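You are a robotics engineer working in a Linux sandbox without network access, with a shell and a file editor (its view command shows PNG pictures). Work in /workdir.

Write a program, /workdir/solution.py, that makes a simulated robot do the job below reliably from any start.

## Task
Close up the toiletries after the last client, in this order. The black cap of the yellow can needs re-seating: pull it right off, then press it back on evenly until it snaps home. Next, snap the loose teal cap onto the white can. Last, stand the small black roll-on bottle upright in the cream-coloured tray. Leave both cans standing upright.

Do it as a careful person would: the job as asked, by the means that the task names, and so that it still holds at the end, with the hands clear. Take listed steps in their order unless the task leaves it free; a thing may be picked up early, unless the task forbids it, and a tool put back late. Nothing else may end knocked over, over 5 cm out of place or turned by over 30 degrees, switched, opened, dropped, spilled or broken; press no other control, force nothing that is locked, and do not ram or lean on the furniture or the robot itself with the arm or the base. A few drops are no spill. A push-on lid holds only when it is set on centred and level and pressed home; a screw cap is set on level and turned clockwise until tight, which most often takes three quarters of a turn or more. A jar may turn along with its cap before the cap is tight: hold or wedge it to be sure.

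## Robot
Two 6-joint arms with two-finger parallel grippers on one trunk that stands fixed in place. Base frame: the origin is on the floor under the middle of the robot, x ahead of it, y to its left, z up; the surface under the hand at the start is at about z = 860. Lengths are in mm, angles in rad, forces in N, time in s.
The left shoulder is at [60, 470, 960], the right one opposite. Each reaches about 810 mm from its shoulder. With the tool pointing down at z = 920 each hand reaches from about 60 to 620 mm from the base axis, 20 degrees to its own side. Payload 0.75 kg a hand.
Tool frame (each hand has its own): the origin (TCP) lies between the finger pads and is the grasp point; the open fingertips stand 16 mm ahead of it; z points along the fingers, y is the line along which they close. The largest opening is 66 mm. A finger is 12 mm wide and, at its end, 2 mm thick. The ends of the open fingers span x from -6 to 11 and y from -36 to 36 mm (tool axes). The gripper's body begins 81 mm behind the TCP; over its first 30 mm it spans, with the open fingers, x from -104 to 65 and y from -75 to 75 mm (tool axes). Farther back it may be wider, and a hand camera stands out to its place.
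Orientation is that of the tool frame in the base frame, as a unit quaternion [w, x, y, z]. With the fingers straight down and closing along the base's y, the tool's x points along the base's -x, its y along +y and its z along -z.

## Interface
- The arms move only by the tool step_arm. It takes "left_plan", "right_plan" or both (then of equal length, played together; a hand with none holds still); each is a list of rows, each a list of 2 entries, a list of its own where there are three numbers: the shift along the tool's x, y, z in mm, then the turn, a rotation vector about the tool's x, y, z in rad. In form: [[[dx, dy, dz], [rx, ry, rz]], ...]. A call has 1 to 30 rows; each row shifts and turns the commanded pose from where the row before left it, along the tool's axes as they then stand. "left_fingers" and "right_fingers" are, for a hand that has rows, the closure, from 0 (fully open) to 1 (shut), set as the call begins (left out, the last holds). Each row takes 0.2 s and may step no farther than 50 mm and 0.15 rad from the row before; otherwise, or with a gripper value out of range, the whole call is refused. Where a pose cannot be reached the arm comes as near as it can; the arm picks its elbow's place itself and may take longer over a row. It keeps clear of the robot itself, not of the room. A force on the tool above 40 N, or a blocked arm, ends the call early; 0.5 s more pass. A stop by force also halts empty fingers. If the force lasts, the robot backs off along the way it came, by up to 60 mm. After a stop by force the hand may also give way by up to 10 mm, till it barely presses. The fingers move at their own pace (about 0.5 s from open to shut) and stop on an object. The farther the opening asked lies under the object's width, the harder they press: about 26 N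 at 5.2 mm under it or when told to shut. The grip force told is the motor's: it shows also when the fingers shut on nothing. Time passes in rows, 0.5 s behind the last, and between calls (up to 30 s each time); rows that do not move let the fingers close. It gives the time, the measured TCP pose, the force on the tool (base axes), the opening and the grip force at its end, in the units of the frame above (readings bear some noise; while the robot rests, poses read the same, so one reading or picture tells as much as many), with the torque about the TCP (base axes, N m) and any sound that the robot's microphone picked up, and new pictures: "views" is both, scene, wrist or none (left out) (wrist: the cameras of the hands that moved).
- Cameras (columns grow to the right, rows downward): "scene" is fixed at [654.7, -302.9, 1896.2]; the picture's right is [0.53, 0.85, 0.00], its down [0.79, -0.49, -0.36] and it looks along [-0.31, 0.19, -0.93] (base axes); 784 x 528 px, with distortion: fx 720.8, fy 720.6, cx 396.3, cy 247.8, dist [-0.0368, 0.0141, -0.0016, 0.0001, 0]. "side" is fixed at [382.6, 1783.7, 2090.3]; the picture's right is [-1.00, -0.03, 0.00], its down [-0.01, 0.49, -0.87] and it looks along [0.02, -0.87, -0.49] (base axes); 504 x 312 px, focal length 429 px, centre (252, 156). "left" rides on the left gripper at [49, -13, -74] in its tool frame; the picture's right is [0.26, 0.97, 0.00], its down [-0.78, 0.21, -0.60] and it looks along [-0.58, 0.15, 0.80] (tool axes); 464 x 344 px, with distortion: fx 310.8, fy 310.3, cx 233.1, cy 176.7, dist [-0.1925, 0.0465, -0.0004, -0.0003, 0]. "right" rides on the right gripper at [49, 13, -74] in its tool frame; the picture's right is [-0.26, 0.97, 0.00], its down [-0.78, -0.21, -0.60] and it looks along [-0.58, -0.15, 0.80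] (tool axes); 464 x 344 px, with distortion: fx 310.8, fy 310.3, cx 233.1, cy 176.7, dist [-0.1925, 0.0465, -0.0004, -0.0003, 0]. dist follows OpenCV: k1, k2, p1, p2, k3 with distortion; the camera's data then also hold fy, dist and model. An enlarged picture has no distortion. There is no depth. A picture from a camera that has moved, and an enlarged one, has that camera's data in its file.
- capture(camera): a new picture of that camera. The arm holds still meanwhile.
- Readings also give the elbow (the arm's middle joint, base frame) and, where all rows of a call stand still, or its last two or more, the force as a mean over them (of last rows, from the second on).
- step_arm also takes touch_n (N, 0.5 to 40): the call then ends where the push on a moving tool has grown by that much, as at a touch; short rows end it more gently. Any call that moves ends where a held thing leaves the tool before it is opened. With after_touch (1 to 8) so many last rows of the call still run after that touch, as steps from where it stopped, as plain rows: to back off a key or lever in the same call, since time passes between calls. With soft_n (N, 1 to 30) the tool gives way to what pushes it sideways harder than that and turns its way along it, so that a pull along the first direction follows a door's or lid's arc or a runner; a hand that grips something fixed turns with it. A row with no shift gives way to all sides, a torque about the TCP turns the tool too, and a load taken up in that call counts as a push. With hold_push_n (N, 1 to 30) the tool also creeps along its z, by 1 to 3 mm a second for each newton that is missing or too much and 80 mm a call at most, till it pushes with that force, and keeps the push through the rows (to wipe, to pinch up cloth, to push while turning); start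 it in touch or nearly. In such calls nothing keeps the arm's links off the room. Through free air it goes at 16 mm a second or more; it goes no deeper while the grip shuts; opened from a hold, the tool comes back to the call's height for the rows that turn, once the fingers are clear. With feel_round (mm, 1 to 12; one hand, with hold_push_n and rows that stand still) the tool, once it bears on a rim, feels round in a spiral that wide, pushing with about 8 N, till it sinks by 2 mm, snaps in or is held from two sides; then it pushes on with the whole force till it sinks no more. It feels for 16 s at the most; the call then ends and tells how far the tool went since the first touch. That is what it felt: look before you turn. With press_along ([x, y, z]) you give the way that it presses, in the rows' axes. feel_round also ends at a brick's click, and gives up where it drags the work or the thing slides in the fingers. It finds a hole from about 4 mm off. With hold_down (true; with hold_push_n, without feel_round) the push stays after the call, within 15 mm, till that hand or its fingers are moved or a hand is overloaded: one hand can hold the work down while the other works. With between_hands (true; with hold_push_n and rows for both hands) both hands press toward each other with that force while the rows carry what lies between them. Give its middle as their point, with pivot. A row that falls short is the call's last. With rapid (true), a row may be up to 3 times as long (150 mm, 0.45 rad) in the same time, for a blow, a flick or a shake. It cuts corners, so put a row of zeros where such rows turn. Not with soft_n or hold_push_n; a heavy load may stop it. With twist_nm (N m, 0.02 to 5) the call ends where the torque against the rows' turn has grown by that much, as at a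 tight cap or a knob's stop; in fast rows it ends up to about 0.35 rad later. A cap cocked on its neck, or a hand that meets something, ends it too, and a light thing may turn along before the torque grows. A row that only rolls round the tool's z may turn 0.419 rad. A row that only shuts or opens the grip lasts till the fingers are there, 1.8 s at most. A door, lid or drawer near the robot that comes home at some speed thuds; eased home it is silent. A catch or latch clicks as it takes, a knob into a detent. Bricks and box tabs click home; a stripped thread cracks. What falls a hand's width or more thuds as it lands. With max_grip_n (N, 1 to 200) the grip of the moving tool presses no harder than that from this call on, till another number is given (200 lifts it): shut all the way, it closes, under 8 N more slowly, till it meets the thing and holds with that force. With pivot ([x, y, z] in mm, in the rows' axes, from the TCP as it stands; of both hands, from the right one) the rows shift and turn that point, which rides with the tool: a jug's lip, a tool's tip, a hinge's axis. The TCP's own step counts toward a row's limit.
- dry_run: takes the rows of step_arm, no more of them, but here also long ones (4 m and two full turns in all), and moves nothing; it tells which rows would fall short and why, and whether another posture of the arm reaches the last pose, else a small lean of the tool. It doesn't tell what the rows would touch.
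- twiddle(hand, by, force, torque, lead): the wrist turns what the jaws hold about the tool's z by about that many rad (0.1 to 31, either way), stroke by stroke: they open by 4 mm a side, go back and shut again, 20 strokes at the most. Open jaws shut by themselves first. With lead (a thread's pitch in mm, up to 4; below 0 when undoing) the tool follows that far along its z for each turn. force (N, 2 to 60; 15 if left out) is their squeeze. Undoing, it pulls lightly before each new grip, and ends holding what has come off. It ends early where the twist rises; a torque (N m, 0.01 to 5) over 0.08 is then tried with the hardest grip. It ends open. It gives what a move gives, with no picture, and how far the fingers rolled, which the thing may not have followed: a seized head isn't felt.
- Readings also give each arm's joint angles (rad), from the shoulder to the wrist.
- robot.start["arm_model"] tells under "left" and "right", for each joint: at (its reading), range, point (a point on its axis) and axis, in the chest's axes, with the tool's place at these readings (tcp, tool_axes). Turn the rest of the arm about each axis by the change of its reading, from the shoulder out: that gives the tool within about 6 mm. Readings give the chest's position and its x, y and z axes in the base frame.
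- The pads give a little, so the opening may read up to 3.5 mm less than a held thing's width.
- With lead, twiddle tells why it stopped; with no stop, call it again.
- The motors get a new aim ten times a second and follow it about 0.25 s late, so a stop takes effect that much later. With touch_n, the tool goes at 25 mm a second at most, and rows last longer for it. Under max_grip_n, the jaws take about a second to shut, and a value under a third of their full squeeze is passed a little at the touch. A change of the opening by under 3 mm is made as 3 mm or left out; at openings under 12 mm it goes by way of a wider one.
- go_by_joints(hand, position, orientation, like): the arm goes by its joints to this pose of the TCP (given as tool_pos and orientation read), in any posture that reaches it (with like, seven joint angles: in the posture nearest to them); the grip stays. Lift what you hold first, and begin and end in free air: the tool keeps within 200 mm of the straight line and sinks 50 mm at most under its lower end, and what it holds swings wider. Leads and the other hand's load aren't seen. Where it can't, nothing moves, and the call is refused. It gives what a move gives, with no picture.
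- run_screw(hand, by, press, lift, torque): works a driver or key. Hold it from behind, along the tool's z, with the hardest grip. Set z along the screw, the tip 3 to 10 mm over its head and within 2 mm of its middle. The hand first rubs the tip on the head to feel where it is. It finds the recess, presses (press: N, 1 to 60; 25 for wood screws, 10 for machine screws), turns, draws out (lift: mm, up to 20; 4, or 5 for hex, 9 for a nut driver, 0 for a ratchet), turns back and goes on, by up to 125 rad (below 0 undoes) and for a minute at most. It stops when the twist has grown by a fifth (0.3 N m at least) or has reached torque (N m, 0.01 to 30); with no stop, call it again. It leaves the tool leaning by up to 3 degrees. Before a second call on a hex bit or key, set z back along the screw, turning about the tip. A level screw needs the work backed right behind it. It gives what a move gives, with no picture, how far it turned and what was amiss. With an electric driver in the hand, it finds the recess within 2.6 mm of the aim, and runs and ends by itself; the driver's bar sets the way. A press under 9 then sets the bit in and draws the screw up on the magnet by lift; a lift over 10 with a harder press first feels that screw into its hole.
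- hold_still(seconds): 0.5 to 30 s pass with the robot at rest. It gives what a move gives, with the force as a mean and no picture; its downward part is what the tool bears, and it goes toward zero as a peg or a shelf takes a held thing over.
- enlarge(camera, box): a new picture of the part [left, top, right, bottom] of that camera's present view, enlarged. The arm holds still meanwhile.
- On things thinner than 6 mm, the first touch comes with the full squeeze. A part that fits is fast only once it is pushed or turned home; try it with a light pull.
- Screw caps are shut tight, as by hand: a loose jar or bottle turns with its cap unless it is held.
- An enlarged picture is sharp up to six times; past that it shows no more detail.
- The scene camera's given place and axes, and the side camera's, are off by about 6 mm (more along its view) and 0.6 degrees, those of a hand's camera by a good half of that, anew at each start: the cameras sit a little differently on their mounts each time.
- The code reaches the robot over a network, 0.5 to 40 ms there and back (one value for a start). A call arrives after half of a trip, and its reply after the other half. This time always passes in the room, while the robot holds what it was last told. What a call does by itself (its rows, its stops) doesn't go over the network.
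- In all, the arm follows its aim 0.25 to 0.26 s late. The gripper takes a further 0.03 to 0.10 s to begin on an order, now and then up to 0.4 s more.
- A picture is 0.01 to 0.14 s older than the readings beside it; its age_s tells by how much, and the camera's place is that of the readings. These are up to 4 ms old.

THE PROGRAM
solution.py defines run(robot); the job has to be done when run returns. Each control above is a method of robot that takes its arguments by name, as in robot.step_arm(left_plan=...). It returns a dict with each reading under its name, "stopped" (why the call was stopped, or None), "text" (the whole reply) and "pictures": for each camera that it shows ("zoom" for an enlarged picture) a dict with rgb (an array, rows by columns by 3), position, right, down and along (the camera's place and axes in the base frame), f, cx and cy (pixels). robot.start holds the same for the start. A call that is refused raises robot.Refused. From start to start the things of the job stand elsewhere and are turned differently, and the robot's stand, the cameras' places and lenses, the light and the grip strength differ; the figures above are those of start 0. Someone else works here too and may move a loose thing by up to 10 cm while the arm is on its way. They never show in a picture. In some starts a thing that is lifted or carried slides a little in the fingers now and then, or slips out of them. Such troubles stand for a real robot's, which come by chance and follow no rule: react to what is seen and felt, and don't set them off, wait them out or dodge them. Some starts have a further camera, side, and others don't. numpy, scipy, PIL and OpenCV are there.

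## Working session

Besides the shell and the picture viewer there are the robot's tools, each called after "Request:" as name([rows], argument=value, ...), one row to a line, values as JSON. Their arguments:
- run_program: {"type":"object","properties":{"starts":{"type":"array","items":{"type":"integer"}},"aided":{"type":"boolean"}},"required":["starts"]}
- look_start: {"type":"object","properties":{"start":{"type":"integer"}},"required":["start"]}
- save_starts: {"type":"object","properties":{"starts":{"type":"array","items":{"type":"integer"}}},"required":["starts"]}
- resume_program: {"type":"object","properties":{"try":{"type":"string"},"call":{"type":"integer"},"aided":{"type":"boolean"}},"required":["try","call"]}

Start 0 reads:
clock: 0.0
left_tool_pos: [271.2, 104.7, 1146.4]
left_orientation: [-0.003, 0.0, 1.0, 0.005]
left_force: [-0.3, -0.8, 0.7]
left_ft_torque: [0.02, 0.0, -0.03]
left_gripper_width: 66.0
left_gripper_force: 0.0
left_joint angles: [1.047, 0.312, 0.0, 0.85, 0.0, 1.991, 1.045]
left_elbow: [135.0, 340.8, 1227.0]
right_tool_pos: [299.1, -470.1, 1037.6]
right_orientation: [-0.003, -0.002, 1.0, -0.001]
right_force: [0.0, 0.7, 1.1]
right_ft_torque: [0.04, 0.03, 0.01]
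right_gripper_width: 66.0
right_gripper_force: 0.0
right_joint angles: [0.002, -0.389, 0.0, 2.035, -0.002, 1.501, -0.005]
right_elbow: [1.0, -470.2, 1259.9]
chest position: [-0.1, 0.1, 960.2]
chest axes: [[1.0, 0.0, 0.0], [0.0, 1.0, 0.0], [0.0, 0.0, 1.0]]
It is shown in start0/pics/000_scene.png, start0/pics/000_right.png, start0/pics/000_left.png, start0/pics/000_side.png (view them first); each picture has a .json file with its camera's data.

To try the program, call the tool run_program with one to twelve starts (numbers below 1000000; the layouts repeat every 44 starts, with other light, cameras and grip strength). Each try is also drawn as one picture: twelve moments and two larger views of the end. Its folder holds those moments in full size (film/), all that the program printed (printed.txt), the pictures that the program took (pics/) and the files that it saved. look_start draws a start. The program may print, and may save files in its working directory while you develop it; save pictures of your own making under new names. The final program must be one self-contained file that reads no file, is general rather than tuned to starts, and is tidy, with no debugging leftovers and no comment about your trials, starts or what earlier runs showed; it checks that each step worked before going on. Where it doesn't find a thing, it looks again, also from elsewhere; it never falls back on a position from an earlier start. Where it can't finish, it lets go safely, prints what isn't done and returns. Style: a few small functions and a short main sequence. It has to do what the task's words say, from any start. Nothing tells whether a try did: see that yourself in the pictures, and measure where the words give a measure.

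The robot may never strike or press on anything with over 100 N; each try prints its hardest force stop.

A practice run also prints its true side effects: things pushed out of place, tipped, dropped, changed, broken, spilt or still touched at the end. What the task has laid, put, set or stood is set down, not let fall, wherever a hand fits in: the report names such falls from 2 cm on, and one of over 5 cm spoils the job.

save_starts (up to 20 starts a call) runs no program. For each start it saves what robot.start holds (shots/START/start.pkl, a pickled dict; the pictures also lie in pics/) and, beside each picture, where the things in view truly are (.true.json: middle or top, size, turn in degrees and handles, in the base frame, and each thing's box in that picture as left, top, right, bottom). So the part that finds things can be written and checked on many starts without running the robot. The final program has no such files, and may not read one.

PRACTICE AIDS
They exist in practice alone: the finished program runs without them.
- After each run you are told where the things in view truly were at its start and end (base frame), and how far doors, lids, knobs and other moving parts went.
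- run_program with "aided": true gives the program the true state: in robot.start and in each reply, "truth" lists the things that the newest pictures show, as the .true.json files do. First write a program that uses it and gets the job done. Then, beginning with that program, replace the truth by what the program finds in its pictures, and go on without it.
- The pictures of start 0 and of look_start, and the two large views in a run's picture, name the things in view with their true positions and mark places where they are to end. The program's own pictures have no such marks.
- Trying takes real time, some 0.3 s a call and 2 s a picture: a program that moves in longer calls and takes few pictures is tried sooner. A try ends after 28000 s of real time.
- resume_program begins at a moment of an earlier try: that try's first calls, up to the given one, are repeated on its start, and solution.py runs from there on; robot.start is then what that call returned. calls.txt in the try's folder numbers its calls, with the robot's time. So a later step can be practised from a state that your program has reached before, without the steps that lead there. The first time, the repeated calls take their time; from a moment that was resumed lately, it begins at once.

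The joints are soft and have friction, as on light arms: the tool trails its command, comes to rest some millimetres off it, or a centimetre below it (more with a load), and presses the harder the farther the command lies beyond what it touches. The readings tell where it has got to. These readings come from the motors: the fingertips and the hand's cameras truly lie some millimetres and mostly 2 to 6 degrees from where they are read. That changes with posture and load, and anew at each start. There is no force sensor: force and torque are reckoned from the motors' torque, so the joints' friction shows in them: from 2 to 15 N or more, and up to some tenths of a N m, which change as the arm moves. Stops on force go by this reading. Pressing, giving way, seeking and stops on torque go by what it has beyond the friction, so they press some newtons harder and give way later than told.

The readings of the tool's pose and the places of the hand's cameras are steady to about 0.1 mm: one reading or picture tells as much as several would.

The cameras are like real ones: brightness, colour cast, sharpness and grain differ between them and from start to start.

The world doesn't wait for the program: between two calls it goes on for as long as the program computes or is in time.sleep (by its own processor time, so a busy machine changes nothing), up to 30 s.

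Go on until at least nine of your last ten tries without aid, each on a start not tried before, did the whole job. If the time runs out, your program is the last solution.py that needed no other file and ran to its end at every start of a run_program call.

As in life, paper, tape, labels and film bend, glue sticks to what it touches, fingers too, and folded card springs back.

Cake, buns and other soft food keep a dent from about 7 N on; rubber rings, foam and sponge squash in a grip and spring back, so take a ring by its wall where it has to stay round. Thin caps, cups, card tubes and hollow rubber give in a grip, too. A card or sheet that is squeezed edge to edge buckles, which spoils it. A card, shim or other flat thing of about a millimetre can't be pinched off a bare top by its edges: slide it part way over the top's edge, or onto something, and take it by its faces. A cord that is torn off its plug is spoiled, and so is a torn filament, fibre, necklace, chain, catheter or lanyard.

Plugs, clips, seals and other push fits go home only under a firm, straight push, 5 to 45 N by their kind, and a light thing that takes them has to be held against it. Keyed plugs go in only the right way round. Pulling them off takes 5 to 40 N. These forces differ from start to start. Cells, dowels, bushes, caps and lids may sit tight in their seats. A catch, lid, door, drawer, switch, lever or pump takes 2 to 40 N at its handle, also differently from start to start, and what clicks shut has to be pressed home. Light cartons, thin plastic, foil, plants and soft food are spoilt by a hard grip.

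```bash
cd /workdir; ls -laR . | head -50; cat start0/pics/*.json; nproc; free -g; python3 -c "import cv2, scipy, numpy; print(cv2.__version__, scipy.__version__, numpy.__version__)"; python3 --version
```

```text
.:
total 16
drwxr-xr-x  4 agent agent 4096 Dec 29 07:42 .
drwxr-xr-x 22 root  root  4096 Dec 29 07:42 ..
drwxr-xr-x  2 agent agent 4096 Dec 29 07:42 pics
drwxr-xr-x  3 agent agent 4096 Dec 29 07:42 start0

./pics:
total 8
drwxr-xr-x 2 agent agent 4096 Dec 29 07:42 .
drwxr-xr-x 4 agent agent 4096 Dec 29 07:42 ..

./start0:
total 12
drwxr-xr-x 3 agent agent 4096 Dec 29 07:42 .
drwxr-xr-x 4 agent agent 4096 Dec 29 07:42 ..
drwxr-xr-x 2 agent agent 4096 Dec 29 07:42 pics

./start0/pics:
total 1236
drwxr-xr-x 2 agent agent   4096 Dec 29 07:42 .
drwxr-xr-x 3 agent agent   4096 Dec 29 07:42 ..
-rw-r--r-- 1 agent agent    274 Jan  1  1970 000_left.json
-rw-r--r-- 1 agent agent 203566 Jan  1  1970 000_left.png
-rw-r--r-- 1 agent agent    279 Jan  1  1970 000_right.json
-rw-r--r-- 1 agent agent 184736 Jan  1  1970 000_right.png
-rw-r--r-- 1 agent agent    273 Jan  1  1970 000_scene.json
-rw-r--r-- 1 agent agent 578715 Jan  1  1970 000_scene.png
-rw-r--r-- 1 agent agent    195 Jan  1  1970 000_side.json
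-rw-r--r-- 1 agent agent 265570 Jan  1  1970 000_side.png
{"position": [222.8, 92.0, 1220.5], "right": [-0.2558, 0.9666, 0.012], "down": [0.7794, 0.1988, 0.5942], "along": [0.5719, 0.1614, -0.8043], "f": 310.8, "cx": 233.1, "cy": 176.7, "fy": 310.3, "dist": [-0.1925, 0.0465, -0.0004, -0.0003, 0], "model": "radial", "age_s": 0.031}{"position": [251.1, -457.0, 1112.1], "right": [0.2514, 0.9679, -0.0043], "down": [0.7805, -0.2001, 0.5922], "along": [0.5723, -0.1521, -0.8058], "f": 310.8, "cx": 233.1, "cy": 176.7, "fy": 310.3, "dist": [-0.1925, 0.0465, -0.0004, -0.0003, 0], "model": "radial", "age_s": 0.036}{"position": [654.7, -302.9, 1896.2], "right": [0.5284, 0.849, 0.0], "down": [0.7919, -0.4929, -0.3604], "along": [-0.306, 0.1904, -0.9328], "f": 720.8, "cx": 396.3, "cy": 247.8, "fy": 720.6, "dist": [-0.0368, 0.0141, -0.0016, 0.0001, 0], "model": "radial", "age_s": 0.024}{"position": [382.6, 1783.7, 2090.3], "right": [-0.9996, -0.0265, 0.0], "down": [-0.013, 0.4908, -0.8712], "along": [0.0231, -0.8709, -0.491], "f": 428.6, "cx": 252.0, "cy": 156.0, "age_s": 0.04}2
               total        used        free      shared  buff/cache   available
Mem:               3           0           3           0           0           3
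Swap:              0           0           0
4.12.0 1.16.1 2.3.5
Python 3.13.15
```

View /workdir/start0/pics/000_scene.png

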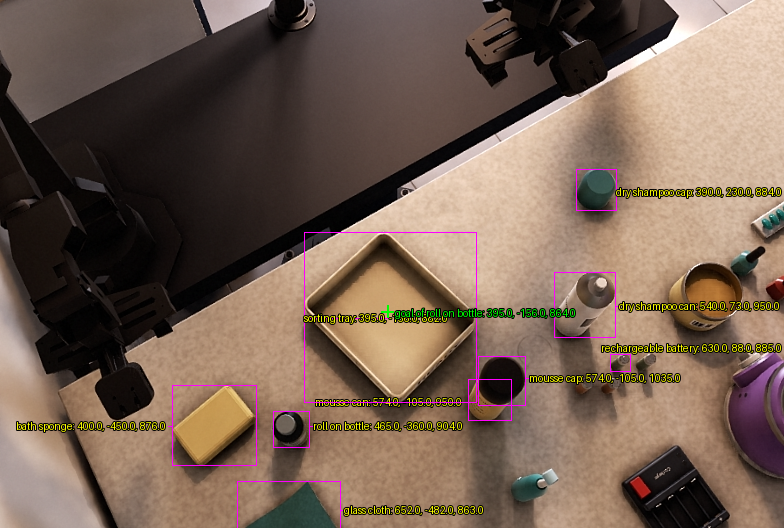

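View /workdir/start0/pics/000_right.png

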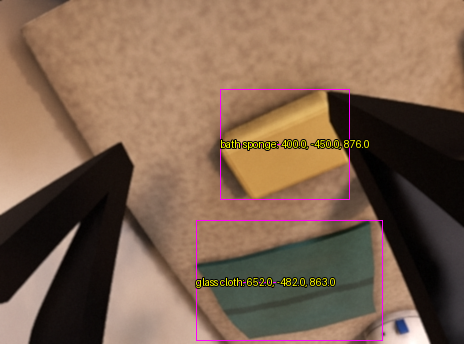

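View /workdir/start0/pics/000_left.png

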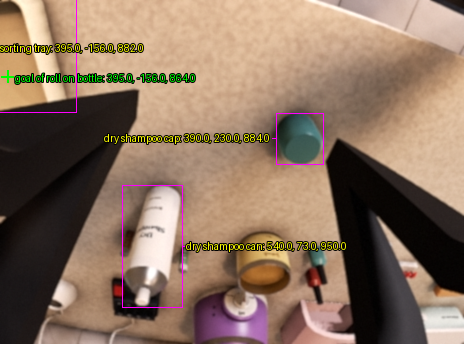

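View /workdir/start0/pics/000_side.png

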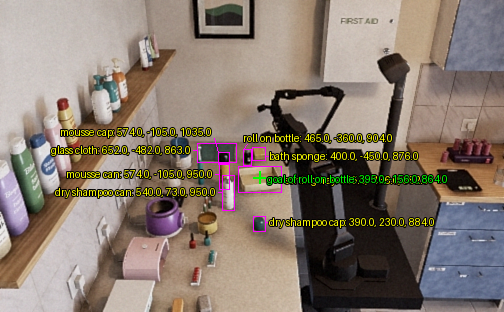

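Request:
save_starts(starts=[0,1,2,3,4,5,6,7,8,9,10,11,12,13,14,15,16,17,18,19])

```text
shots/0: start.pkl, pics/000_scene.true.json, pics/000_right.true.json, pics/000_left.true.json, pics/000_side.true.json
shots/1: start.pkl, pics/000_scene.true.json, pics/000_right.true.json, pics/000_left.true.json, pics/000_side.true.json
shots/2: start.pkl, pics/000_scene.true.json, pics/000_right.true.json, pics/000_left.true.json, pics/000_side.true.json
shots/3: start.pkl, pics/000_scene.true.json, pics/000_right.true.json, pics/000_left.true.json, pics/000_side.true.json
shots/4: start.pkl, pics/000_scene.true.json, pics/000_right.true.json, pics/000_left.true.json, pics/000_side.true.json
shots/5: start.pkl, pics/000_scene.true.json, pics/000_right.true.json, pics/000_left.true.json, pics/000_side.true.json
shots/6: start.pkl, pics/000_scene.true.json, pics/000_right.true.json, pics/000_left.true.json, pics/000_side.true.json
shots/7: start.pkl, pics/000_scene.true.json, pics/000_right.true.json, pics/000_left.true.json, pics/000_side.true.json
shots/8: start.pkl, pics/000_scene.true.json, pics/000_right.true.json, pics/000_left.true.json, pics/000_side.true.json
shots/9: start.pkl, pics/000_scene.true.json, pics/000_right.true.json, pics/000_left.true.json, pics/000_side.true.json
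shots/10: start.pkl, pics/000_scene.true.json, pics/000_right.true.json, pics/000_left.true.json, pics/000_side.true.json
shots/11: start.pkl, pics/000_scene.true.json, pics/000_right.true.json, pics/000_left.true.json, pics/000_side.true.json
shots/12: start.pkl, pics/000_scene.true.json, pics/000_right.true.json, pics/000_left.true.json, pics/000_side.true.json
shots/13: start.pkl, pics/000_scene.true.json, pics/000_right.true.json, pics/000_left.true.json, pics/000_side.true.json
shots/14: start.pkl, pics/000_scene.true.json, pics/000_right.true.json, pics/000_left.true.json, pics/000_side.true.json
shots/15: start.pkl, pics/000_scene.true.json, pics/000_right.true.json, pics/000_left.true.json, pics/000_side.true.json
shots/16: start.pkl, pics/000_scene.true.json, pics/000_right.true.json, pics/000_left.true.json, pics/000_side.true.json
shots/17: start.pkl, pics/000_scene.true.json, pics/000_right.true.json, pics/000_left.true.json, pics/000_side.true.json
shots/18: start.pkl, pics/000_scene.true.json, pics/000_right.true.json, pics/000_left.true.json, pics/000_side.true.json
shots/19: start.pkl, pics/000_scene.true.json, pics/000_right.true.json, pics/000_left.true.json, pics/000_side.true.json
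```

```bash
cd /workdir; ls shots/0 shots/0/pics; cat shots/0/pics/000_scene.true.json; echo; python3 -c "
import pickle
s=pickle.load(open('shots/0/start.pkl','rb'))
for k,v in s.items():
    if k=='pictures':
        for c,p in v.items(): print(c,{a:(b if a!='rgb' else b.shape) for a,b in p.items()})
    else: print(k,':',v)
"
```

```text
shots/0:
pics
start.pkl

shots/0/pics:
000_left.json
000_left.png
000_left.true.json
000_right.json
000_right.png
000_right.true.json
000_scene.json
000_scene.png
000_scene.true.json
000_side.json
000_side.png
000_side.true.json
{"time_s": 0.0, "things": [{"name": "mousse can", "centre": [574.0, -105.0, 950.0], "size": [50.0, 50.0, 180.0], "yaw": 141.0, "tilt": 0, "foot_top_z": [860.0, 1040.0], "box": [468, 379, 511, 420]}, {"name": "dry shampoo can", "centre": [540.0, 73.0, 950.0], "size": [50.0, 50.0, 180.0], "yaw": -65.0, "tilt": 0, "foot_top_z": [860.0, 1040.0], "box": [554, 272, 615, 337]}, {"name": "roll on bottle", "centre": [465.0, -360.0, 904.0], "size": [42.0, 42.0, 88.0], "yaw": 82.0, "tilt": 0, "foot_top_z": [860.0, 948.0], "box": [273, 411, 309, 447]}, {"name": "sorting tray", "top": [395.0, -156.0, 864.0], "size": [158.0, 188.0], "yaw": 103.0}, {"name": "bath sponge", "centre": [400.0, -450.0, 876.0], "corners": [[438.0, -492.0, 881.0], [421.0, -398.0, 880.0], [362.0, -408.0, 880.0], [379.0, -502.0, 880.0]], "top_z": 892.0, "box": [172, 385, 256, 465]}, {"name": "dry shampoo cap", "centre": [390.0, 230.0, 884.0], "size": [58.0, 58.0, 49.0], "yaw": -90.0, "tilt": 0, "foot_top_z": [860.0, 909.0], "box": [576, 169, 616, 210]}, {"name": "sorting tray", "centre": [395.0, -156.0, 882.0], "size": [170.0, 200.0, 45.0], "yaw": 103.0, "tilt": 0, "foot_top_z": [860.0, 905.0], "box": [304, 232, 476, 402]}, {"name": "mousse cap", "centre":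 [574.0, -105.0, 1035.0], "size": [58.0, 58.0, 49.0], "yaw": 141.0, "tilt": 0, "foot_top_z": [1011.0, 1060.0], "box": [478, 356, 525, 405]}, {"name": "glass cloth", "centre": [652.0, -482.0, 863.0], "corners": [[763.0, -584.0, 863.0], [754.0, -367.0, 863.0], [534.0, -376.0, 863.0], [544.0, -593.0, 863.0]], "top_z": 865.0, "own_corners": [[534.0, -376.0, 863.0], [544.0, -593.0, 863.0], [763.0, -584.0, 863.0], [754.0, -367.0, 863.0]], "lies_open": 1.0, "box": [237, 481, 340, 534]}, {"name": "rechargeable battery", "centre": [630.0, 88.0, 885.0], "size": [14.0, 14.0, 50.0], "yaw": -90.0, "tilt": 0, "foot_top_z": [860.0, 910.0], "box": [610, 354, 630, 371]}]}
stopped : None
text : clock: 0.0
left_tool_pos: [271.2, 104.7, 1146.4]
left_orientation: [-0.003, 0.0, 1.0, 0.005]
left_force: [-0.3, -0.8, 0.7]
left_ft_torque: [0.02, 0.0, -0.03]
left_gripper_width: 66.0
left_gripper_force: 0.0
left_joint angles: [1.047, 0.312, 0.0, 0.85, 0.0, 1.991, 1.045]
left_elbow: [135.0, 340.8, 1227.0]
right_tool_pos: [299.1, -470.1, 1037.6]
right_orientation: [-0.003, -0.002, 1.0, -0.001]
right_force: [0.0, 0.7, 1.1]
right_ft_torque: [0.04, 0.03, 0.01]
right_gripper_width: 66.0
right_gripper_force: 0.0
right_joint angles: [0.002, -0.389, 0.0, 2.035, -0.002, 1.501, -0.005]
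right_elbow: [1.0, -470.2, 1259.9]
chest position: [-0.1, 0.1, 960.2]
chest axes: [[1.0, 0.0, 0.0], [0.0, 1.0, 0.0], [0.0, 0.0, 1.0]]
clock : 0.0
left_tool_pos : [271.2, 104.7, 1146.4]
left_orientation : [-0.003, 0.0, 1.0, 0.005]
left_force : [-0.3, -0.8, 0.7]
left_ft_torque : [0.02, 0.0, -0.03]
left_gripper_width : 66.0
left_gripper_force : 0.0
left_joint angles : [1.047, 0.312, 0.0, 0.85, 0.0, 1.991, 1.045]
left_elbow : [135.0, 340.8, 1227.0]
right_tool_pos : [299.1, -470.1, 1037.6]
right_orientation : [-0.003, -0.002, 1.0, -0.001]
right_force : [0.0, 0.7, 1.1]
right_ft_torque : [0.04, 0.03, 0.01]
right_gripper_width : 66.0
right_gripper_force : 0.0
right_joint angles : [0.002, -0.389, 0.0, 2.035, -0.002, 1.501, -0.005]
right_elbow : [1.0, -470.2, 1259.9]
chest position : [-0.1, 0.1, 960.2]
chest axes : [[1.0, 0.0, 0.0], [0.0, 1.0, 0.0], [0.0, 0.0, 1.0]]
scene {'position': array([ 654.7, -302.9, 1896.2]), 'right': array([0.5284, 0.849 , 0.    ]), 'down': array([ 0.7919, -0.4929, -0.3604]), 'along': array([-0.306 ,  0.1904, -0.9328]), 'f': 720.8, 'cx': 396.3, 'cy': 247.8, 'fy': 720.6, 'dist': array([-0.0368,  0.0141, -0.0016,  0.0001,  0.    ]), 'model': 'radial', 'age_s': 0.024, 'rgb': (528, 784, 3)}
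right {'position': array([ 251.1, -457. , 1112.1]), 'right': array([ 0.2514,  0.9679, -0.0043]), 'down': array([ 0.7805, -0.2001,  0.5922]), 'along': array([ 0.5723, -0.1521, -0.8058]), 'f': 310.8, 'cx': 233.1, 'cy': 176.7, 'fy': 310.3, 'dist': array([-0.1925,  0.0465, -0.0004, -0.0003,  0.    ]), 'model': 'radial', 'age_s': 0.036, 'rgb': (344, 464, 3)}
left {'position': array([ 222.8,   92. , 1220.5]), 'right': array([-0.2558,  0.9666,  0.012 ]), 'down': array([0.7794, 0.1988, 0.5942]), 'along': array([ 0.5719,  0.1614, -0.8043]), 'f': 310.8, 'cx': 233.1, 'cy': 176.7, 'fy': 310.3, 'dist': array([-0.1925,  0.0465, -0.0004, -0.0003,  0.    ]), 'model': 'radial', 'age_s': 0.031, 'rgb': (344, 464, 3)}
side {'position': array([ 382.6, 1783.7, 2090.3]), 'right': array([-0.9996, -0.0265,  0.    ]), 'down': array([-0.013 ,  0.4908, -0.8712]), 'along': array([ 0.0231, -0.8709, -0.491 ]), 'f': 428.6, 'cx': 252.0, 'cy': 156.0, 'age_s': 0.04, 'rgb': (312, 504, 3)}
arm_model : {'left': {'at': [1.04685, 0.31294, 0.0, 0.85015, -0.00052, 1.99107, 1.04615], 'range': [[-3.05433, 3.05433], [-1.81514, 1.22173], [0.0, 0.0], [0.03491, 3.10669], [-3.05433, 3.05433], [-1.8326, 2.19911], [-3.05433, 3.05433]], 'point': [[60.0, 470.0, -48.0], [60.0, 470.0, 0.0], [60.0, 470.0, 0.0], [134.6, 341.0, 267.1], [226.4, 182.0, 346.4], [272.3, 102.5, 386.0], [271.7, 103.7, 281.3]], 'axis': [[0.0, 0.0, -1.0], [0.8659, 0.5003, 0.0], [0.0, 0.0, 0.0], [0.8659, 0.5003, 0.0], [-0.4593, 0.7949, -0.3964], [0.8658, 0.5005, 0.0005], [0.006, -0.0113, 0.9999]], 'slides': [False, False, False, False, False, False, False], 'tcp': [271.2, 104.7, 186.3], 'tool_axes': [[-1.0, -0.0003, 0.0052], [-0.0002, 0.9999, 0.0113], [-0.0052, 0.0113, -0.9999]]}, 'right': {'at': [0.00105, -0.38903, 0.0, 2.0354, -0.00192, 1.50186, -0.00436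], 'range': [[-3.05433, 3.05433], [-1.81514, 1.22173], [0.0, 0.0], [0.03491, 3.10669], [-3.05433, 3.05433], [-1.8326, 2.19911], [-3.05433, 3.05433]], 'point': [[60.0, -470.0, -48.1], [60.0, -470.0, 0.0], [60.0, -470.0, 0.0], [1.3, -470.1, 300.2], [200.7, -469.9, 285.1], [300.5, -469.7, 277.5], [299.8, -469.9, 172.8]], 'axis': [[0.0, 0.0, 1.0], [-0.001, 1.0, 0.0], [0.0, 0.0, 0.0], [-0.001, 1.0, 0.0], [0.9972, 0.001, -0.0754], [-0.0012, 1.0, -0.0019], [-0.0065, -0.0019, -1.0]], 'slides': [False, False, False, False, False, False, False], 'tcp': [299.2, -470.1, 77.8], 'tool_axes': [[-1.0, -0.0048, 0.0057], [-0.0048, 1.0, -0.0019], [-0.0057, -0.0019, -1.0]]}}
```

Request:
save_starts(starts=[20,21,22,23,24,25,26,27,28,29,30,31,32,33,34,35,36,37,38,39])

```text
shots/20: start.pkl, pics/000_scene.true.json, pics/000_right.true.json, pics/000_left.true.json, pics/000_side.true.json
shots/21: start.pkl, pics/000_scene.true.json, pics/000_right.true.json, pics/000_left.true.json, pics/000_side.true.json
shots/22: start.pkl, pics/000_scene.true.json, pics/000_right.true.json, pics/000_left.true.json, pics/000_side.true.json
shots/23: start.pkl, pics/000_scene.true.json, pics/000_right.true.json, pics/000_left.true.json, pics/000_side.true.json
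shots/24: start.pkl, pics/000_scene.true.json, pics/000_right.true.json, pics/000_left.true.json, pics/000_side.true.json
shots/25: start.pkl, pics/000_scene.true.json, pics/000_right.true.json, pics/000_left.true.json, pics/000_side.true.json
shots/26: start.pkl, pics/000_scene.true.json, pics/000_right.true.json, pics/000_left.true.json, pics/000_side.true.json
shots/27: start.pkl, pics/000_scene.true.json, pics/000_right.true.json, pics/000_left.true.json, pics/000_side.true.json
shots/28: start.pkl, pics/000_scene.true.json, pics/000_right.true.json, pics/000_left.true.json, pics/000_side.true.json
shots/29: start.pkl, pics/000_scene.true.json, pics/000_right.true.json, pics/000_left.true.json, pics/000_side.true.json
shots/30: start.pkl, pics/000_scene.true.json, pics/000_right.true.json, pics/000_left.true.json, pics/000_side.true.json
shots/31: start.pkl, pics/000_scene.true.json, pics/000_right.true.json, pics/000_left.true.json, pics/000_side.true.json
shots/32: start.pkl, pics/000_scene.true.json, pics/000_right.true.json, pics/000_left.true.json, pics/000_side.true.json
shots/33: start.pkl, pics/000_scene.true.json, pics/000_right.true.json, pics/000_left.true.json, pics/000_side.true.json
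shots/34: start.pkl, pics/000_scene.true.json, pics/000_right.true.json, pics/000_left.true.json, pics/000_side.true.json
shots/35: start.pkl, pics/000_scene.true.json, pics/000_right.true.json, pics/000_left.true.json, pics/000_side.true.json
shots/36: start.pkl, pics/000_scene.true.json, pics/000_right.true.json, pics/000_left.true.json, pics/000_side.true.json
shots/37: start.pkl, pics/000_scene.true.json, pics/000_right.true.json, pics/000_left.true.json, pics/000_side.true.json
shots/38: start.pkl, pics/000_scene.true.json, pics/000_right.true.json, pics/000_left.true.json, pics/000_side.true.json
shots/39: start.pkl, pics/000_scene.true.json, pics/000_right.true.json, pics/000_left.true.json, pics/000_side.true.json
```

```bash
cd /workdir; cat > tab.py <<'E'
import json,glob,pickle,sys,os
for s in sorted(int(x) for x in os.listdir('shots')):
    T={}
    for f in glob.glob(f'shots/{s}/pics/*.true.json'):
        for t in json.load(open(f))['things']:
            if 'centre' in t: T[t['name']]=t
    st=pickle.load(open(f'shots/{s}/start.pkl','rb'))
    def g(n):
        t=T.get(n)
        return f"{t['centre'][0]:4.0f},{t['centre'][1]:5.0f},{t['centre'][2]:4.0f} {t['size'][0]:.0f}x{t['size'][2]:.0f}" if t else '-'
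    print(s,'|',g('mousse can'),'|',g('mousse cap'),'|',g('dry shampoo can'),'|',g('dry shampoo cap'),'|',g('roll on bottle'),'|',g('sorting tray'),T['sorting tray']['yaw'], 'side' in st['pictures'], [n for n in T if n not in ('mousse can','mousse cap','dry shampoo can','dry shampoo cap','roll on bottle','sorting tray')])
E
python3 tab.py
```

```text
0 |  574, -105, 950 50x180 |  574, -105,1035 58x49 |  540,   73, 950 50x180 |  390,  230, 884 58x49 |  465, -360, 904 42x88 |  395, -156, 882 170x45 103.0 True ['bath sponge', 'glass cloth', 'rechargeable battery']
1 |  563, -109, 950 50x180 |  563, -109,1035 58x49 |  412,  149, 950 50x180 |  390,  230, 884 58x49 |  361, -334, 904 42x88 |  346, -145, 882 170x45 47.0 True ['bath sponge', 'glass cloth', 'rechargeable battery']
2 |  511,  -78, 950 50x180 |  511,  -78,1035 58x49 |  506,   45, 950 50x180 |  390,  130, 884 58x49 |  262, -512, 904 42x88 |  496, -322, 882 170x45 -178.0 True ['pumice stone', 'teal gel nail stand', 'red gel nail stand']
3 |  475,    0, 950 50x180 |  475,    0,1035 58x49 |  528,  115, 950 50x180 |  440,  230, 884 58x49 |  484, -339, 904 42x88 |  492, -204, 882 170x45 -92.0 True ['bath sponge', 'glass cloth']
4 |  476,   21, 950 50x180 |  476,   21,1035 58x49 |  575,   84, 950 50x180 |  440,  180, 884 58x49 |  351, -544, 904 42x88 |  384, -277, 882 170x45 -103.0 True ['bath sponge']
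5 |  592,  -96, 950 50x180 |  592,  -96,1035 58x49 |  592,   98, 950 50x180 |  440,  180, 884 58x49 |  386, -344, 904 42x88 |  554, -265, 882 170x45 -41.0 True ['bath sponge', 'teal gel nail stand']
6 |  553,   -1, 950 50x180 |  553,   -1,1035 58x49 |  603,  177, 950 50x180 |  490,  230, 884 58x49 |  483, -300, 904 42x88 |  461, -163, 882 170x45 88.0 True ['bath sponge']
7 |  614, -135, 950 50x180 |  614, -135,1035 58x49 |  630,   22, 950 50x180 |  490,  180, 884 58x49 |  387, -474, 904 42x88 |  428, -260, 882 170x45 163.0 True ['bath sponge']
8 |  418,  -55, 950 50x180 |  418,  -55,1035 58x49 |  464,   66, 950 50x180 |  390,  130, 884 58x49 |  319, -400, 904 42x88 |  497, -287, 882 170x45 43.0 True ['wax tin', 'rechargeable battery']
9 |  591,  -56, 950 50x180 |  591,  -56,1035 58x49 |  472,   71, 950 50x180 |  440,  180, 884 58x49 |  315, -544, 904 42x88 |  381, -252, 882 170x45 -160.0 True ['bath sponge']
10 |  523,  -78, 950 50x180 |  523,  -78,1035 58x49 |  514,   35, 950 50x180 |  390,  180, 884 58x49 |  262, -359, 904 42x88 |  515, -291, 882 170x45 78.0 True ['bath sponge', 'wax tin', 'rechargeable battery']
11 |  500,  -81, 950 50x180 |  500,  -81,1035 58x49 |  534,   94, 950 50x180 |  390,  230, 884 58x49 |  320, -416, 904 42x88 |  388, -246, 882 170x45 3.0 True ['bath sponge', 'glass cloth', 'rechargeable battery']
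12 |  605,  -94, 950 50x180 |  605,  -94,1035 58x49 |  582,   49, 950 50x180 |  440,  130, 884 58x49 |  321, -492, 904 42x88 |  581, -359, 882 170x45 -85.0 True []
13 |  519,   43, 950 50x180 |  519,   43,1035 58x49 |  512,  118, 950 50x180 |  390,  230, 884 58x49 |  316, -317, 904 42x88 |  532, -241, 882 170x45 171.0 True ['bath sponge', 'glass cloth']
14 |  460, -140, 950 50x180 |  460, -140,1035 58x49 |  473,    3, 950 50x180 | - |  336, -559, 904 42x88 |  406, -310, 882 170x45 -177.0 True ['bath sponge']
15 |  546,  -86, 950 50x180 |  546,  -86,1035 58x49 |  502,  109, 950 50x180 |  390,  130, 884 58x49 |  299, -593, 904 42x88 |  345, -301, 882 170x45 120.0 True ['bath sponge', 'pumice stone', 'teal gel nail stand', 'red gel nail stand', 'electric toothbrush']
16 |  442, -107, 950 50x180 |  442, -107,1035 58x49 |  408,   90, 950 50x180 |  390,  180, 884 58x49 |  315, -446, 904 42x88 |  328, -267, 882 170x45 -170.0 True ['teal gel nail stand', 'bath sponge', 'pumice stone', 'red gel nail stand', 'nail polish bottle']
17 |  603,  -72, 950 50x180 |  603,  -72,1035 58x49 |  596,  151, 950 50x180 |  490,  180, 884 58x49 |  522, -406, 904 42x88 |  647, -244, 882 170x45 -84.0 True []
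18 |  497,  -67, 950 50x180 |  497,  -67,1035 58x49 |  571,   18, 950 50x180 |  440,  180, 884 58x49 |  347, -407, 904 42x88 |  592, -255, 882 170x45 -103.0 True ['bath sponge']
19 |  454,  -71, 950 50x180 |  454,  -71,1035 58x49 |  486,   84, 950 50x180 |  390,  230, 884 58x49 |  313, -418, 904 42x88 |  388, -241, 882 170x45 -96.0 True ['bath sponge', 'glass cloth', 'rechargeable battery']Traceback (most recent call last):
  File "/workdir/tab.py", line 11, in <module>
    print(s,'|',g('mousse can'),'|',g('mousse cap'),'|',g('dry shampoo can'),'|',g('dry shampoo cap'),'|',g('roll on bottle'),'|',g('sorting tray'),T['sorting tray']['yaw'], 'side' in st['pictures'], [n for n in T if n not in ('mousse can','mousse cap','dry shampoo can','dry shampoo cap','roll on bottle','sorting tray')])
                                                                                                                                                    ~^^^^^^^^^^^^^^^^
KeyError: 'sorting tray'
```

Request:
save_starts(starts=[40,41,42,43,44,45,46,47,48,49,50,51,52,53,54,55,56,57,58,59])

```text
shots/40: start.pkl, pics/000_scene.true.json, pics/000_right.true.json, pics/000_left.true.json, pics/000_side.true.json
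shots/41: start.pkl, pics/000_scene.true.json, pics/000_right.true.json, pics/000_left.true.json, pics/000_side.true.json
shots/42: start.pkl, pics/000_scene.true.json, pics/000_right.true.json, pics/000_left.true.json, pics/000_side.true.json
shots/43: start.pkl, pics/000_scene.true.json, pics/000_right.true.json, pics/000_left.true.json, pics/000_side.true.json
shots/44: start.pkl, pics/000_scene.true.json, pics/000_right.true.json, pics/000_left.true.json, pics/000_side.true.json
shots/45: start.pkl, pics/000_scene.true.json, pics/000_right.true.json, pics/000_left.true.json, pics/000_side.true.json
shots/46: start.pkl, pics/000_scene.true.json, pics/000_right.true.json, pics/000_left.true.json, pics/000_side.true.json
shots/47: start.pkl, pics/000_scene.true.json, pics/000_right.true.json, pics/000_left.true.json, pics/000_side.true.json
shots/48: start.pkl, pics/000_scene.true.json, pics/000_right.true.json, pics/000_left.true.json, pics/000_side.true.json
shots/49: start.pkl, pics/000_scene.true.json, pics/000_right.true.json, pics/000_left.true.json, pics/000_side.true.json
shots/50: start.pkl, pics/000_scene.true.json, pics/000_right.true.json, pics/000_left.true.json, pics/000_side.true.json
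shots/51: start.pkl, pics/000_scene.true.json, pics/000_right.true.json, pics/000_left.true.json, pics/000_side.true.json
shots/52: start.pkl, pics/000_scene.true.json, pics/000_right.true.json, pics/000_left.true.json, pics/000_side.true.json
shots/53: start.pkl, pics/000_scene.true.json, pics/000_right.true.json, pics/000_left.true.json, pics/000_side.true.json
shots/54: start.pkl, pics/000_scene.true.json, pics/000_right.true.json, pics/000_left.true.json, pics/000_side.true.json
shots/55: start.pkl, pics/000_scene.true.json, pics/000_right.true.json, pics/000_left.true.json, pics/000_side.true.json
shots/56: start.pkl, pics/000_scene.true.json, pics/000_right.true.json, pics/000_left.true.json, pics/000_side.true.json
shots/57: start.pkl, pics/000_scene.true.json, pics/000_right.true.json, pics/000_left.true.json, pics/000_side.true.json
shots/58: start.pkl, pics/000_scene.true.json, pics/000_right.true.json, pics/000_left.true.json, pics/000_side.true.json
shots/59: start.pkl, pics/000_scene.true.json, pics/000_right.true.json, pics/000_left.true.json, pics/000_side.true.json
```

```bash
cd /workdir; sed -i "s/T\['sorting tray'\]\['yaw'\]/T.get('sorting tray',{}).get('yaw')/" tab.py; python3 tab.py | tail -n +21 | cut -c1-200; cat > mont.py <<'E'
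import sys,cv2,numpy as np
def mont(files,out,cols,scale=1.0,labels=None):
    ims=[cv2.imread(f) if isinstance(f,str) else f for f in files]
    ims=[cv2.resize(i,None,fx=scale,fy=scale,interpolation=cv2.INTER_AREA if scale<1 else cv2.INTER_CUBIC) for i in ims]
    h=max(i.shape[0] for i in ims); w=max(i.shape[1] for i in ims)
    rows=(len(ims)+cols-1)//cols
    M=np.zeros((rows*h,cols*w,3),np.uint8)
    for k,i in enumerate(ims):
        r,c=divmod(k,cols); M[r*h:r*h+i.shape[0],c*w:c*w+i.shape[1]]=i
        l=labels[k] if labels else (files[k][-28:] if isinstance(files[k],str) else str(k))
        cv2.putText(M,l,(c*w+3,r*h+14),0,0.45,(0,255,255),1)
    cv2.imwrite(out,M)
if __name__=='__main__':
    mont(sys.argv[4:],sys.argv[1],int(sys.argv[2]),float(sys.argv[3]))
E
python3 mont.py /tmp/m1.png 3 0.8 shots/{1,2,3,4,5,6,7,8,9}/pics/000_scene.png;  python3 mont.py /tmp/m2.png 3 0.8 shots/{10,12,13,14,15,16,17,18,20}/pics/000_scene.png
```

```text
20 |  663,   47, 950 50x180 |  663,   47,1035 58x49 |  650,  158, 950 50x180 |  490,  230, 884 58x49 |  409, -408, 904 42x88 | - None True ['bath sponge']
21 |  583, -116, 950 50x180 |  583, -116,1035 58x49 |  509,  -16, 950 50x180 | - |  376, -480, 904 42x88 |  400, -288, 882 170x45 103.0 True []
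22 |  510, -119, 950 50x180 |  510, -119,1035 58x49 |  578,  163, 950 50x180 |  490,  180, 884 58x49 |  466, -409, 904 42x88 |  484, -282, 882 170x45 -90.0 True []
23 |  611, -146, 950 50x180 |  611, -146,1035 58x49 |  476,   54, 950 50x180 |  440,  180, 884 58x49 |  392, -383, 904 42x88 |  435, -231, 882 170x45 -6.0 True ['bath sponge']
24 |  460, -141, 950 50x180 |  460, -141,1035 58x49 |  573,   56, 950 50x180 |  440,  180, 884 58x49 |  316, -445, 904 42x88 |  464, -287, 882 170x45 -86.0 True ['bath sponge', 'teal gel nail stand']
25 |  466, -132, 950 50x180 |  466, -132,1035 58x49 |  492,   -7, 950 50x180 |  440,  180, 884 58x49 |  425, -398, 904 42x88 |  460, -270, 882 170x45 -90.0 True ['bath sponge']
26 |  442,   18, 950 50x180 |  442,   18,1035 58x49 |  493,  185, 950 50x180 |  390,  230, 884 58x49 |  276, -450, 904 42x88 |  465, -193, 882 170x45 66.0 True ['bath sponge', 'glass cloth', 'recharge
27 |  465,  -92, 950 50x180 |  465,  -92,1035 58x49 |  535,  116, 950 50x180 |  440,  180, 884 58x49 |  323, -507, 904 42x88 |  418, -257, 882 170x45 179.0 True []
28 |  537,  -92, 950 50x180 |  537,  -92,1035 58x49 |  451,  -29, 950 50x180 |  390,  180, 884 58x49 |  301, -357, 904 42x88 |  508, -268, 882 170x45 163.0 True ['bath sponge', 'rechargeable battery',
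29 |  487, -112, 950 50x180 |  487, -112,1035 58x49 |  576,  146, 950 50x180 |  440,  180, 884 58x49 |  326, -472, 904 42x88 |  443, -273, 882 170x45 -107.0 True ['bath sponge', 'teal gel nail stand']
30 |  516,  -10, 950 50x180 |  516,  -10,1035 58x49 |  561,   94, 950 50x180 |  390,  180, 884 58x49 |  313, -437, 904 42x88 |  540, -275, 882 170x45 30.0 True ['wax tin', 'rechargeable battery']
31 |  535,   19, 950 50x180 |  535,   19,1035 58x49 |  537,  158, 950 50x180 |  440,  180, 884 58x49 |  477, -374, 904 42x88 |  450, -204, 882 170x45 -54.0 True []
32 |  564, -127, 950 50x180 |  564, -127,1035 58x49 |  508,   71, 950 50x180 |  440,  230, 884 58x49 |  324, -423, 904 42x88 |  358, -183, 882 170x45 2.0 True ['bath sponge', 'teal gel nail stand', 'g
33 |  469,   70, 950 50x180 |  469,   70,1035 58x49 |  463,  147, 950 50x180 |  440,  230, 884 58x49 |  380, -515, 904 42x88 |  462, -148, 882 170x45 31.0 True ['bath sponge', 'glass cloth']
34 |  570,   23, 950 50x180 |  570,   23,1035 58x49 |  486,  128, 950 50x180 |  440,  230, 884 58x49 |  383, -500, 904 42x88 |  451, -194, 882 170x45 -109.0 True ['bath sponge', 'glass cloth']
35 |  622, -129, 950 50x180 |  622, -129,1035 58x49 |  668,  136, 950 50x180 |  490,  230, 884 58x49 |  410, -497, 904 42x88 |  413, -220, 882 170x45 -24.0 True ['bath sponge']
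36 |  582, -176, 950 50x180 |  582, -176,1035 58x49 |  510,   -6, 950 50x180 |  440,  180, 884 58x49 |  520, -430, 904 42x88 |  378, -259, 882 170x45 180.0 True ['bath sponge', 'teal gel nail stand']
37 |  614,  -18, 950 50x180 |  614,  -18,1035 58x49 |  588,   85, 950 50x180 |  490,  180, 884 58x49 |  415, -466, 904 42x88 |  600, -244, 882 170x45 116.0 True []
38 |  450,   -6, 950 50x180 |  450,   -6,1035 58x49 |  506,  119, 950 50x180 |  390,  180, 884 58x49 |  325, -409, 904 42x88 |  532, -228, 882 170x45 79.0 True ['rechargeable battery', 'wax tin', 'bat
39 |  555,  -26, 950 50x180 |  555,  -26,1035 58x49 |  578,   76, 950 50x180 |  440,  230, 884 58x49 |  419, -357, 904 42x88 |  560, -240, 882 170x45 -92.0 True ['bath sponge', 'glass cloth']
40 |  536,  -63, 950 50x180 |  536,  -63,1035 58x49 |  455,   72, 950 50x180 |  440,  180, 884 58x49 |  340, -544, 904 42x88 |  387, -268, 882 170x45 -8.0 True ['bath sponge', 'teal gel nail stand']
41 |  561,  -43, 950 50x180 |  561,  -43,1035 58x49 |  430,   65, 950 50x180 |  390,  230, 884 58x49 |  390, -353, 904 42x88 |  309, -169, 882 170x45 95.0 True ['bath sponge', 'glass cloth', 'recharge
42 |  538, -118, 950 50x180 |  538, -118,1035 58x49 |  471,   26, 950 50x180 |  440,  180, 884 58x49 |  397, -397, 904 42x88 |  364, -165, 882 170x45 -82.0 True ['bath sponge']
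43 |  562,  -91, 950 50x180 |  562,  -91,1035 58x49 |  533,  161, 950 50x180 |  440,  180, 884 58x49 |  336, -425, 904 42x88 |  552, -244, 882 170x45 175.0 True []
44 |  574, -105, 950 50x180 |  574, -105,1035 58x49 |  540,   73, 950 50x180 |  390,  230, 884 58x49 |  465, -360, 904 42x88 |  395, -156, 882 170x45 103.0 True ['bath sponge', 'glass cloth', 'recharg
45 |  563, -109, 950 50x180 |  563, -109,1035 58x49 |  412,  149, 950 50x180 |  390,  230, 884 58x49 |  361, -334, 904 42x88 |  346, -145, 882 170x45 47.0 True ['bath sponge', 'glass cloth', 'recharge
46 |  511,  -78, 950 50x180 |  511,  -78,1035 58x49 |  506,   45, 950 50x180 |  390,  130, 884 58x49 |  262, -512, 904 42x88 |  496, -322, 882 170x45 -178.0 True ['wax tin', 'rechargeable battery']
47 |  475,    0, 950 50x180 |  475,    0,1035 58x49 |  528,  115, 950 50x180 |  440,  230, 884 58x49 |  484, -339, 904 42x88 |  492, -204, 882 170x45 -92.0 True ['bath sponge', 'glass cloth']
48 |  476,   21, 950 50x180 |  476,   21,1035 58x49 |  575,   84, 950 50x180 |  440,  180, 884 58x49 |  351, -544, 904 42x88 |  384, -277, 882 170x45 -103.0 True []
49 |  592,  -96, 950 50x180 |  592,  -96,1035 58x49 |  592,   98, 950 50x180 |  440,  180, 884 58x49 |  386, -344, 904 42x88 |  554, -265, 882 170x45 -41.0 True []
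50 |  553,   -1, 950 50x180 |  553,   -1,1035 58x49 |  603,  177, 950 50x180 |  490,  230, 884 58x49 |  483, -300, 904 42x88 |  461, -163, 882 170x45 88.0 True ['bath sponge']
51 |  614, -135, 950 50x180 |  614, -135,1035 58x49 |  630,   22, 950 50x180 |  490,  180, 884 58x49 |  387, -474, 904 42x88 |  428, -260, 882 170x45 163.0 True []
52 |  418,  -55, 950 50x180 |  418,  -55,1035 58x49 |  464,   66, 950 50x180 |  390,  130, 884 58x49 |  319, -400, 904 42x88 |  497, -287, 882 170x45 43.0 True ['wax tin', 'rechargeable battery']
53 |  591,  -56, 950 50x180 |  591,  -56,1035 58x49 |  472,   71, 950 50x180 |  440,  180, 884 58x49 |  315, -544, 904 42x88 |  381, -252, 882 170x45 -160.0 True ['bath sponge']
54 |  523,  -78, 950 50x180 |  523,  -78,1035 58x49 |  514,   35, 950 50x180 |  390,  180, 884 58x49 |  262, -359, 904 42x88 |  515, -291, 882 170x45 78.0 True ['teal gel nail stand', 'bath sponge', '
55 |  500,  -81, 950 50x180 |  500,  -81,1035 58x49 |  534,   94, 950 50x180 |  390,  230, 884 58x49 |  320, -416, 904 42x88 |  388, -246, 882 170x45 3.0 True ['bath sponge', 'glass cloth', 'rechargea
56 |  605,  -94, 950 50x180 |  605,  -94,1035 58x49 |  582,   49, 950 50x180 |  440,  130, 884 58x49 |  321, -492, 904 42x88 |  581, -359, 882 170x45 -85.0 True []
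57 |  519,   43, 950 50x180 |  519,   43,1035 58x49 |  512,  118, 950 50x180 |  390,  230, 884 58x49 |  316, -317, 904 42x88 |  532, -241, 882 170x45 171.0 True ['bath sponge', 'glass cloth']
58 |  460, -140, 950 50x180 |  460, -140,1035 58x49 |  473,    3, 950 50x180 | - |  336, -559, 904 42x88 |  406, -310, 882 170x45 -177.0 True ['bath sponge']
59 |  546,  -86, 950 50x180 |  546,  -86,1035 58x49 |  502,  109, 950 50x180 |  390,  130, 884 58x49 |  299, -593, 904 42x88 |  345, -301, 882 170x45 120.0 True ['pumice stone', 'teal gel nail stand',
```

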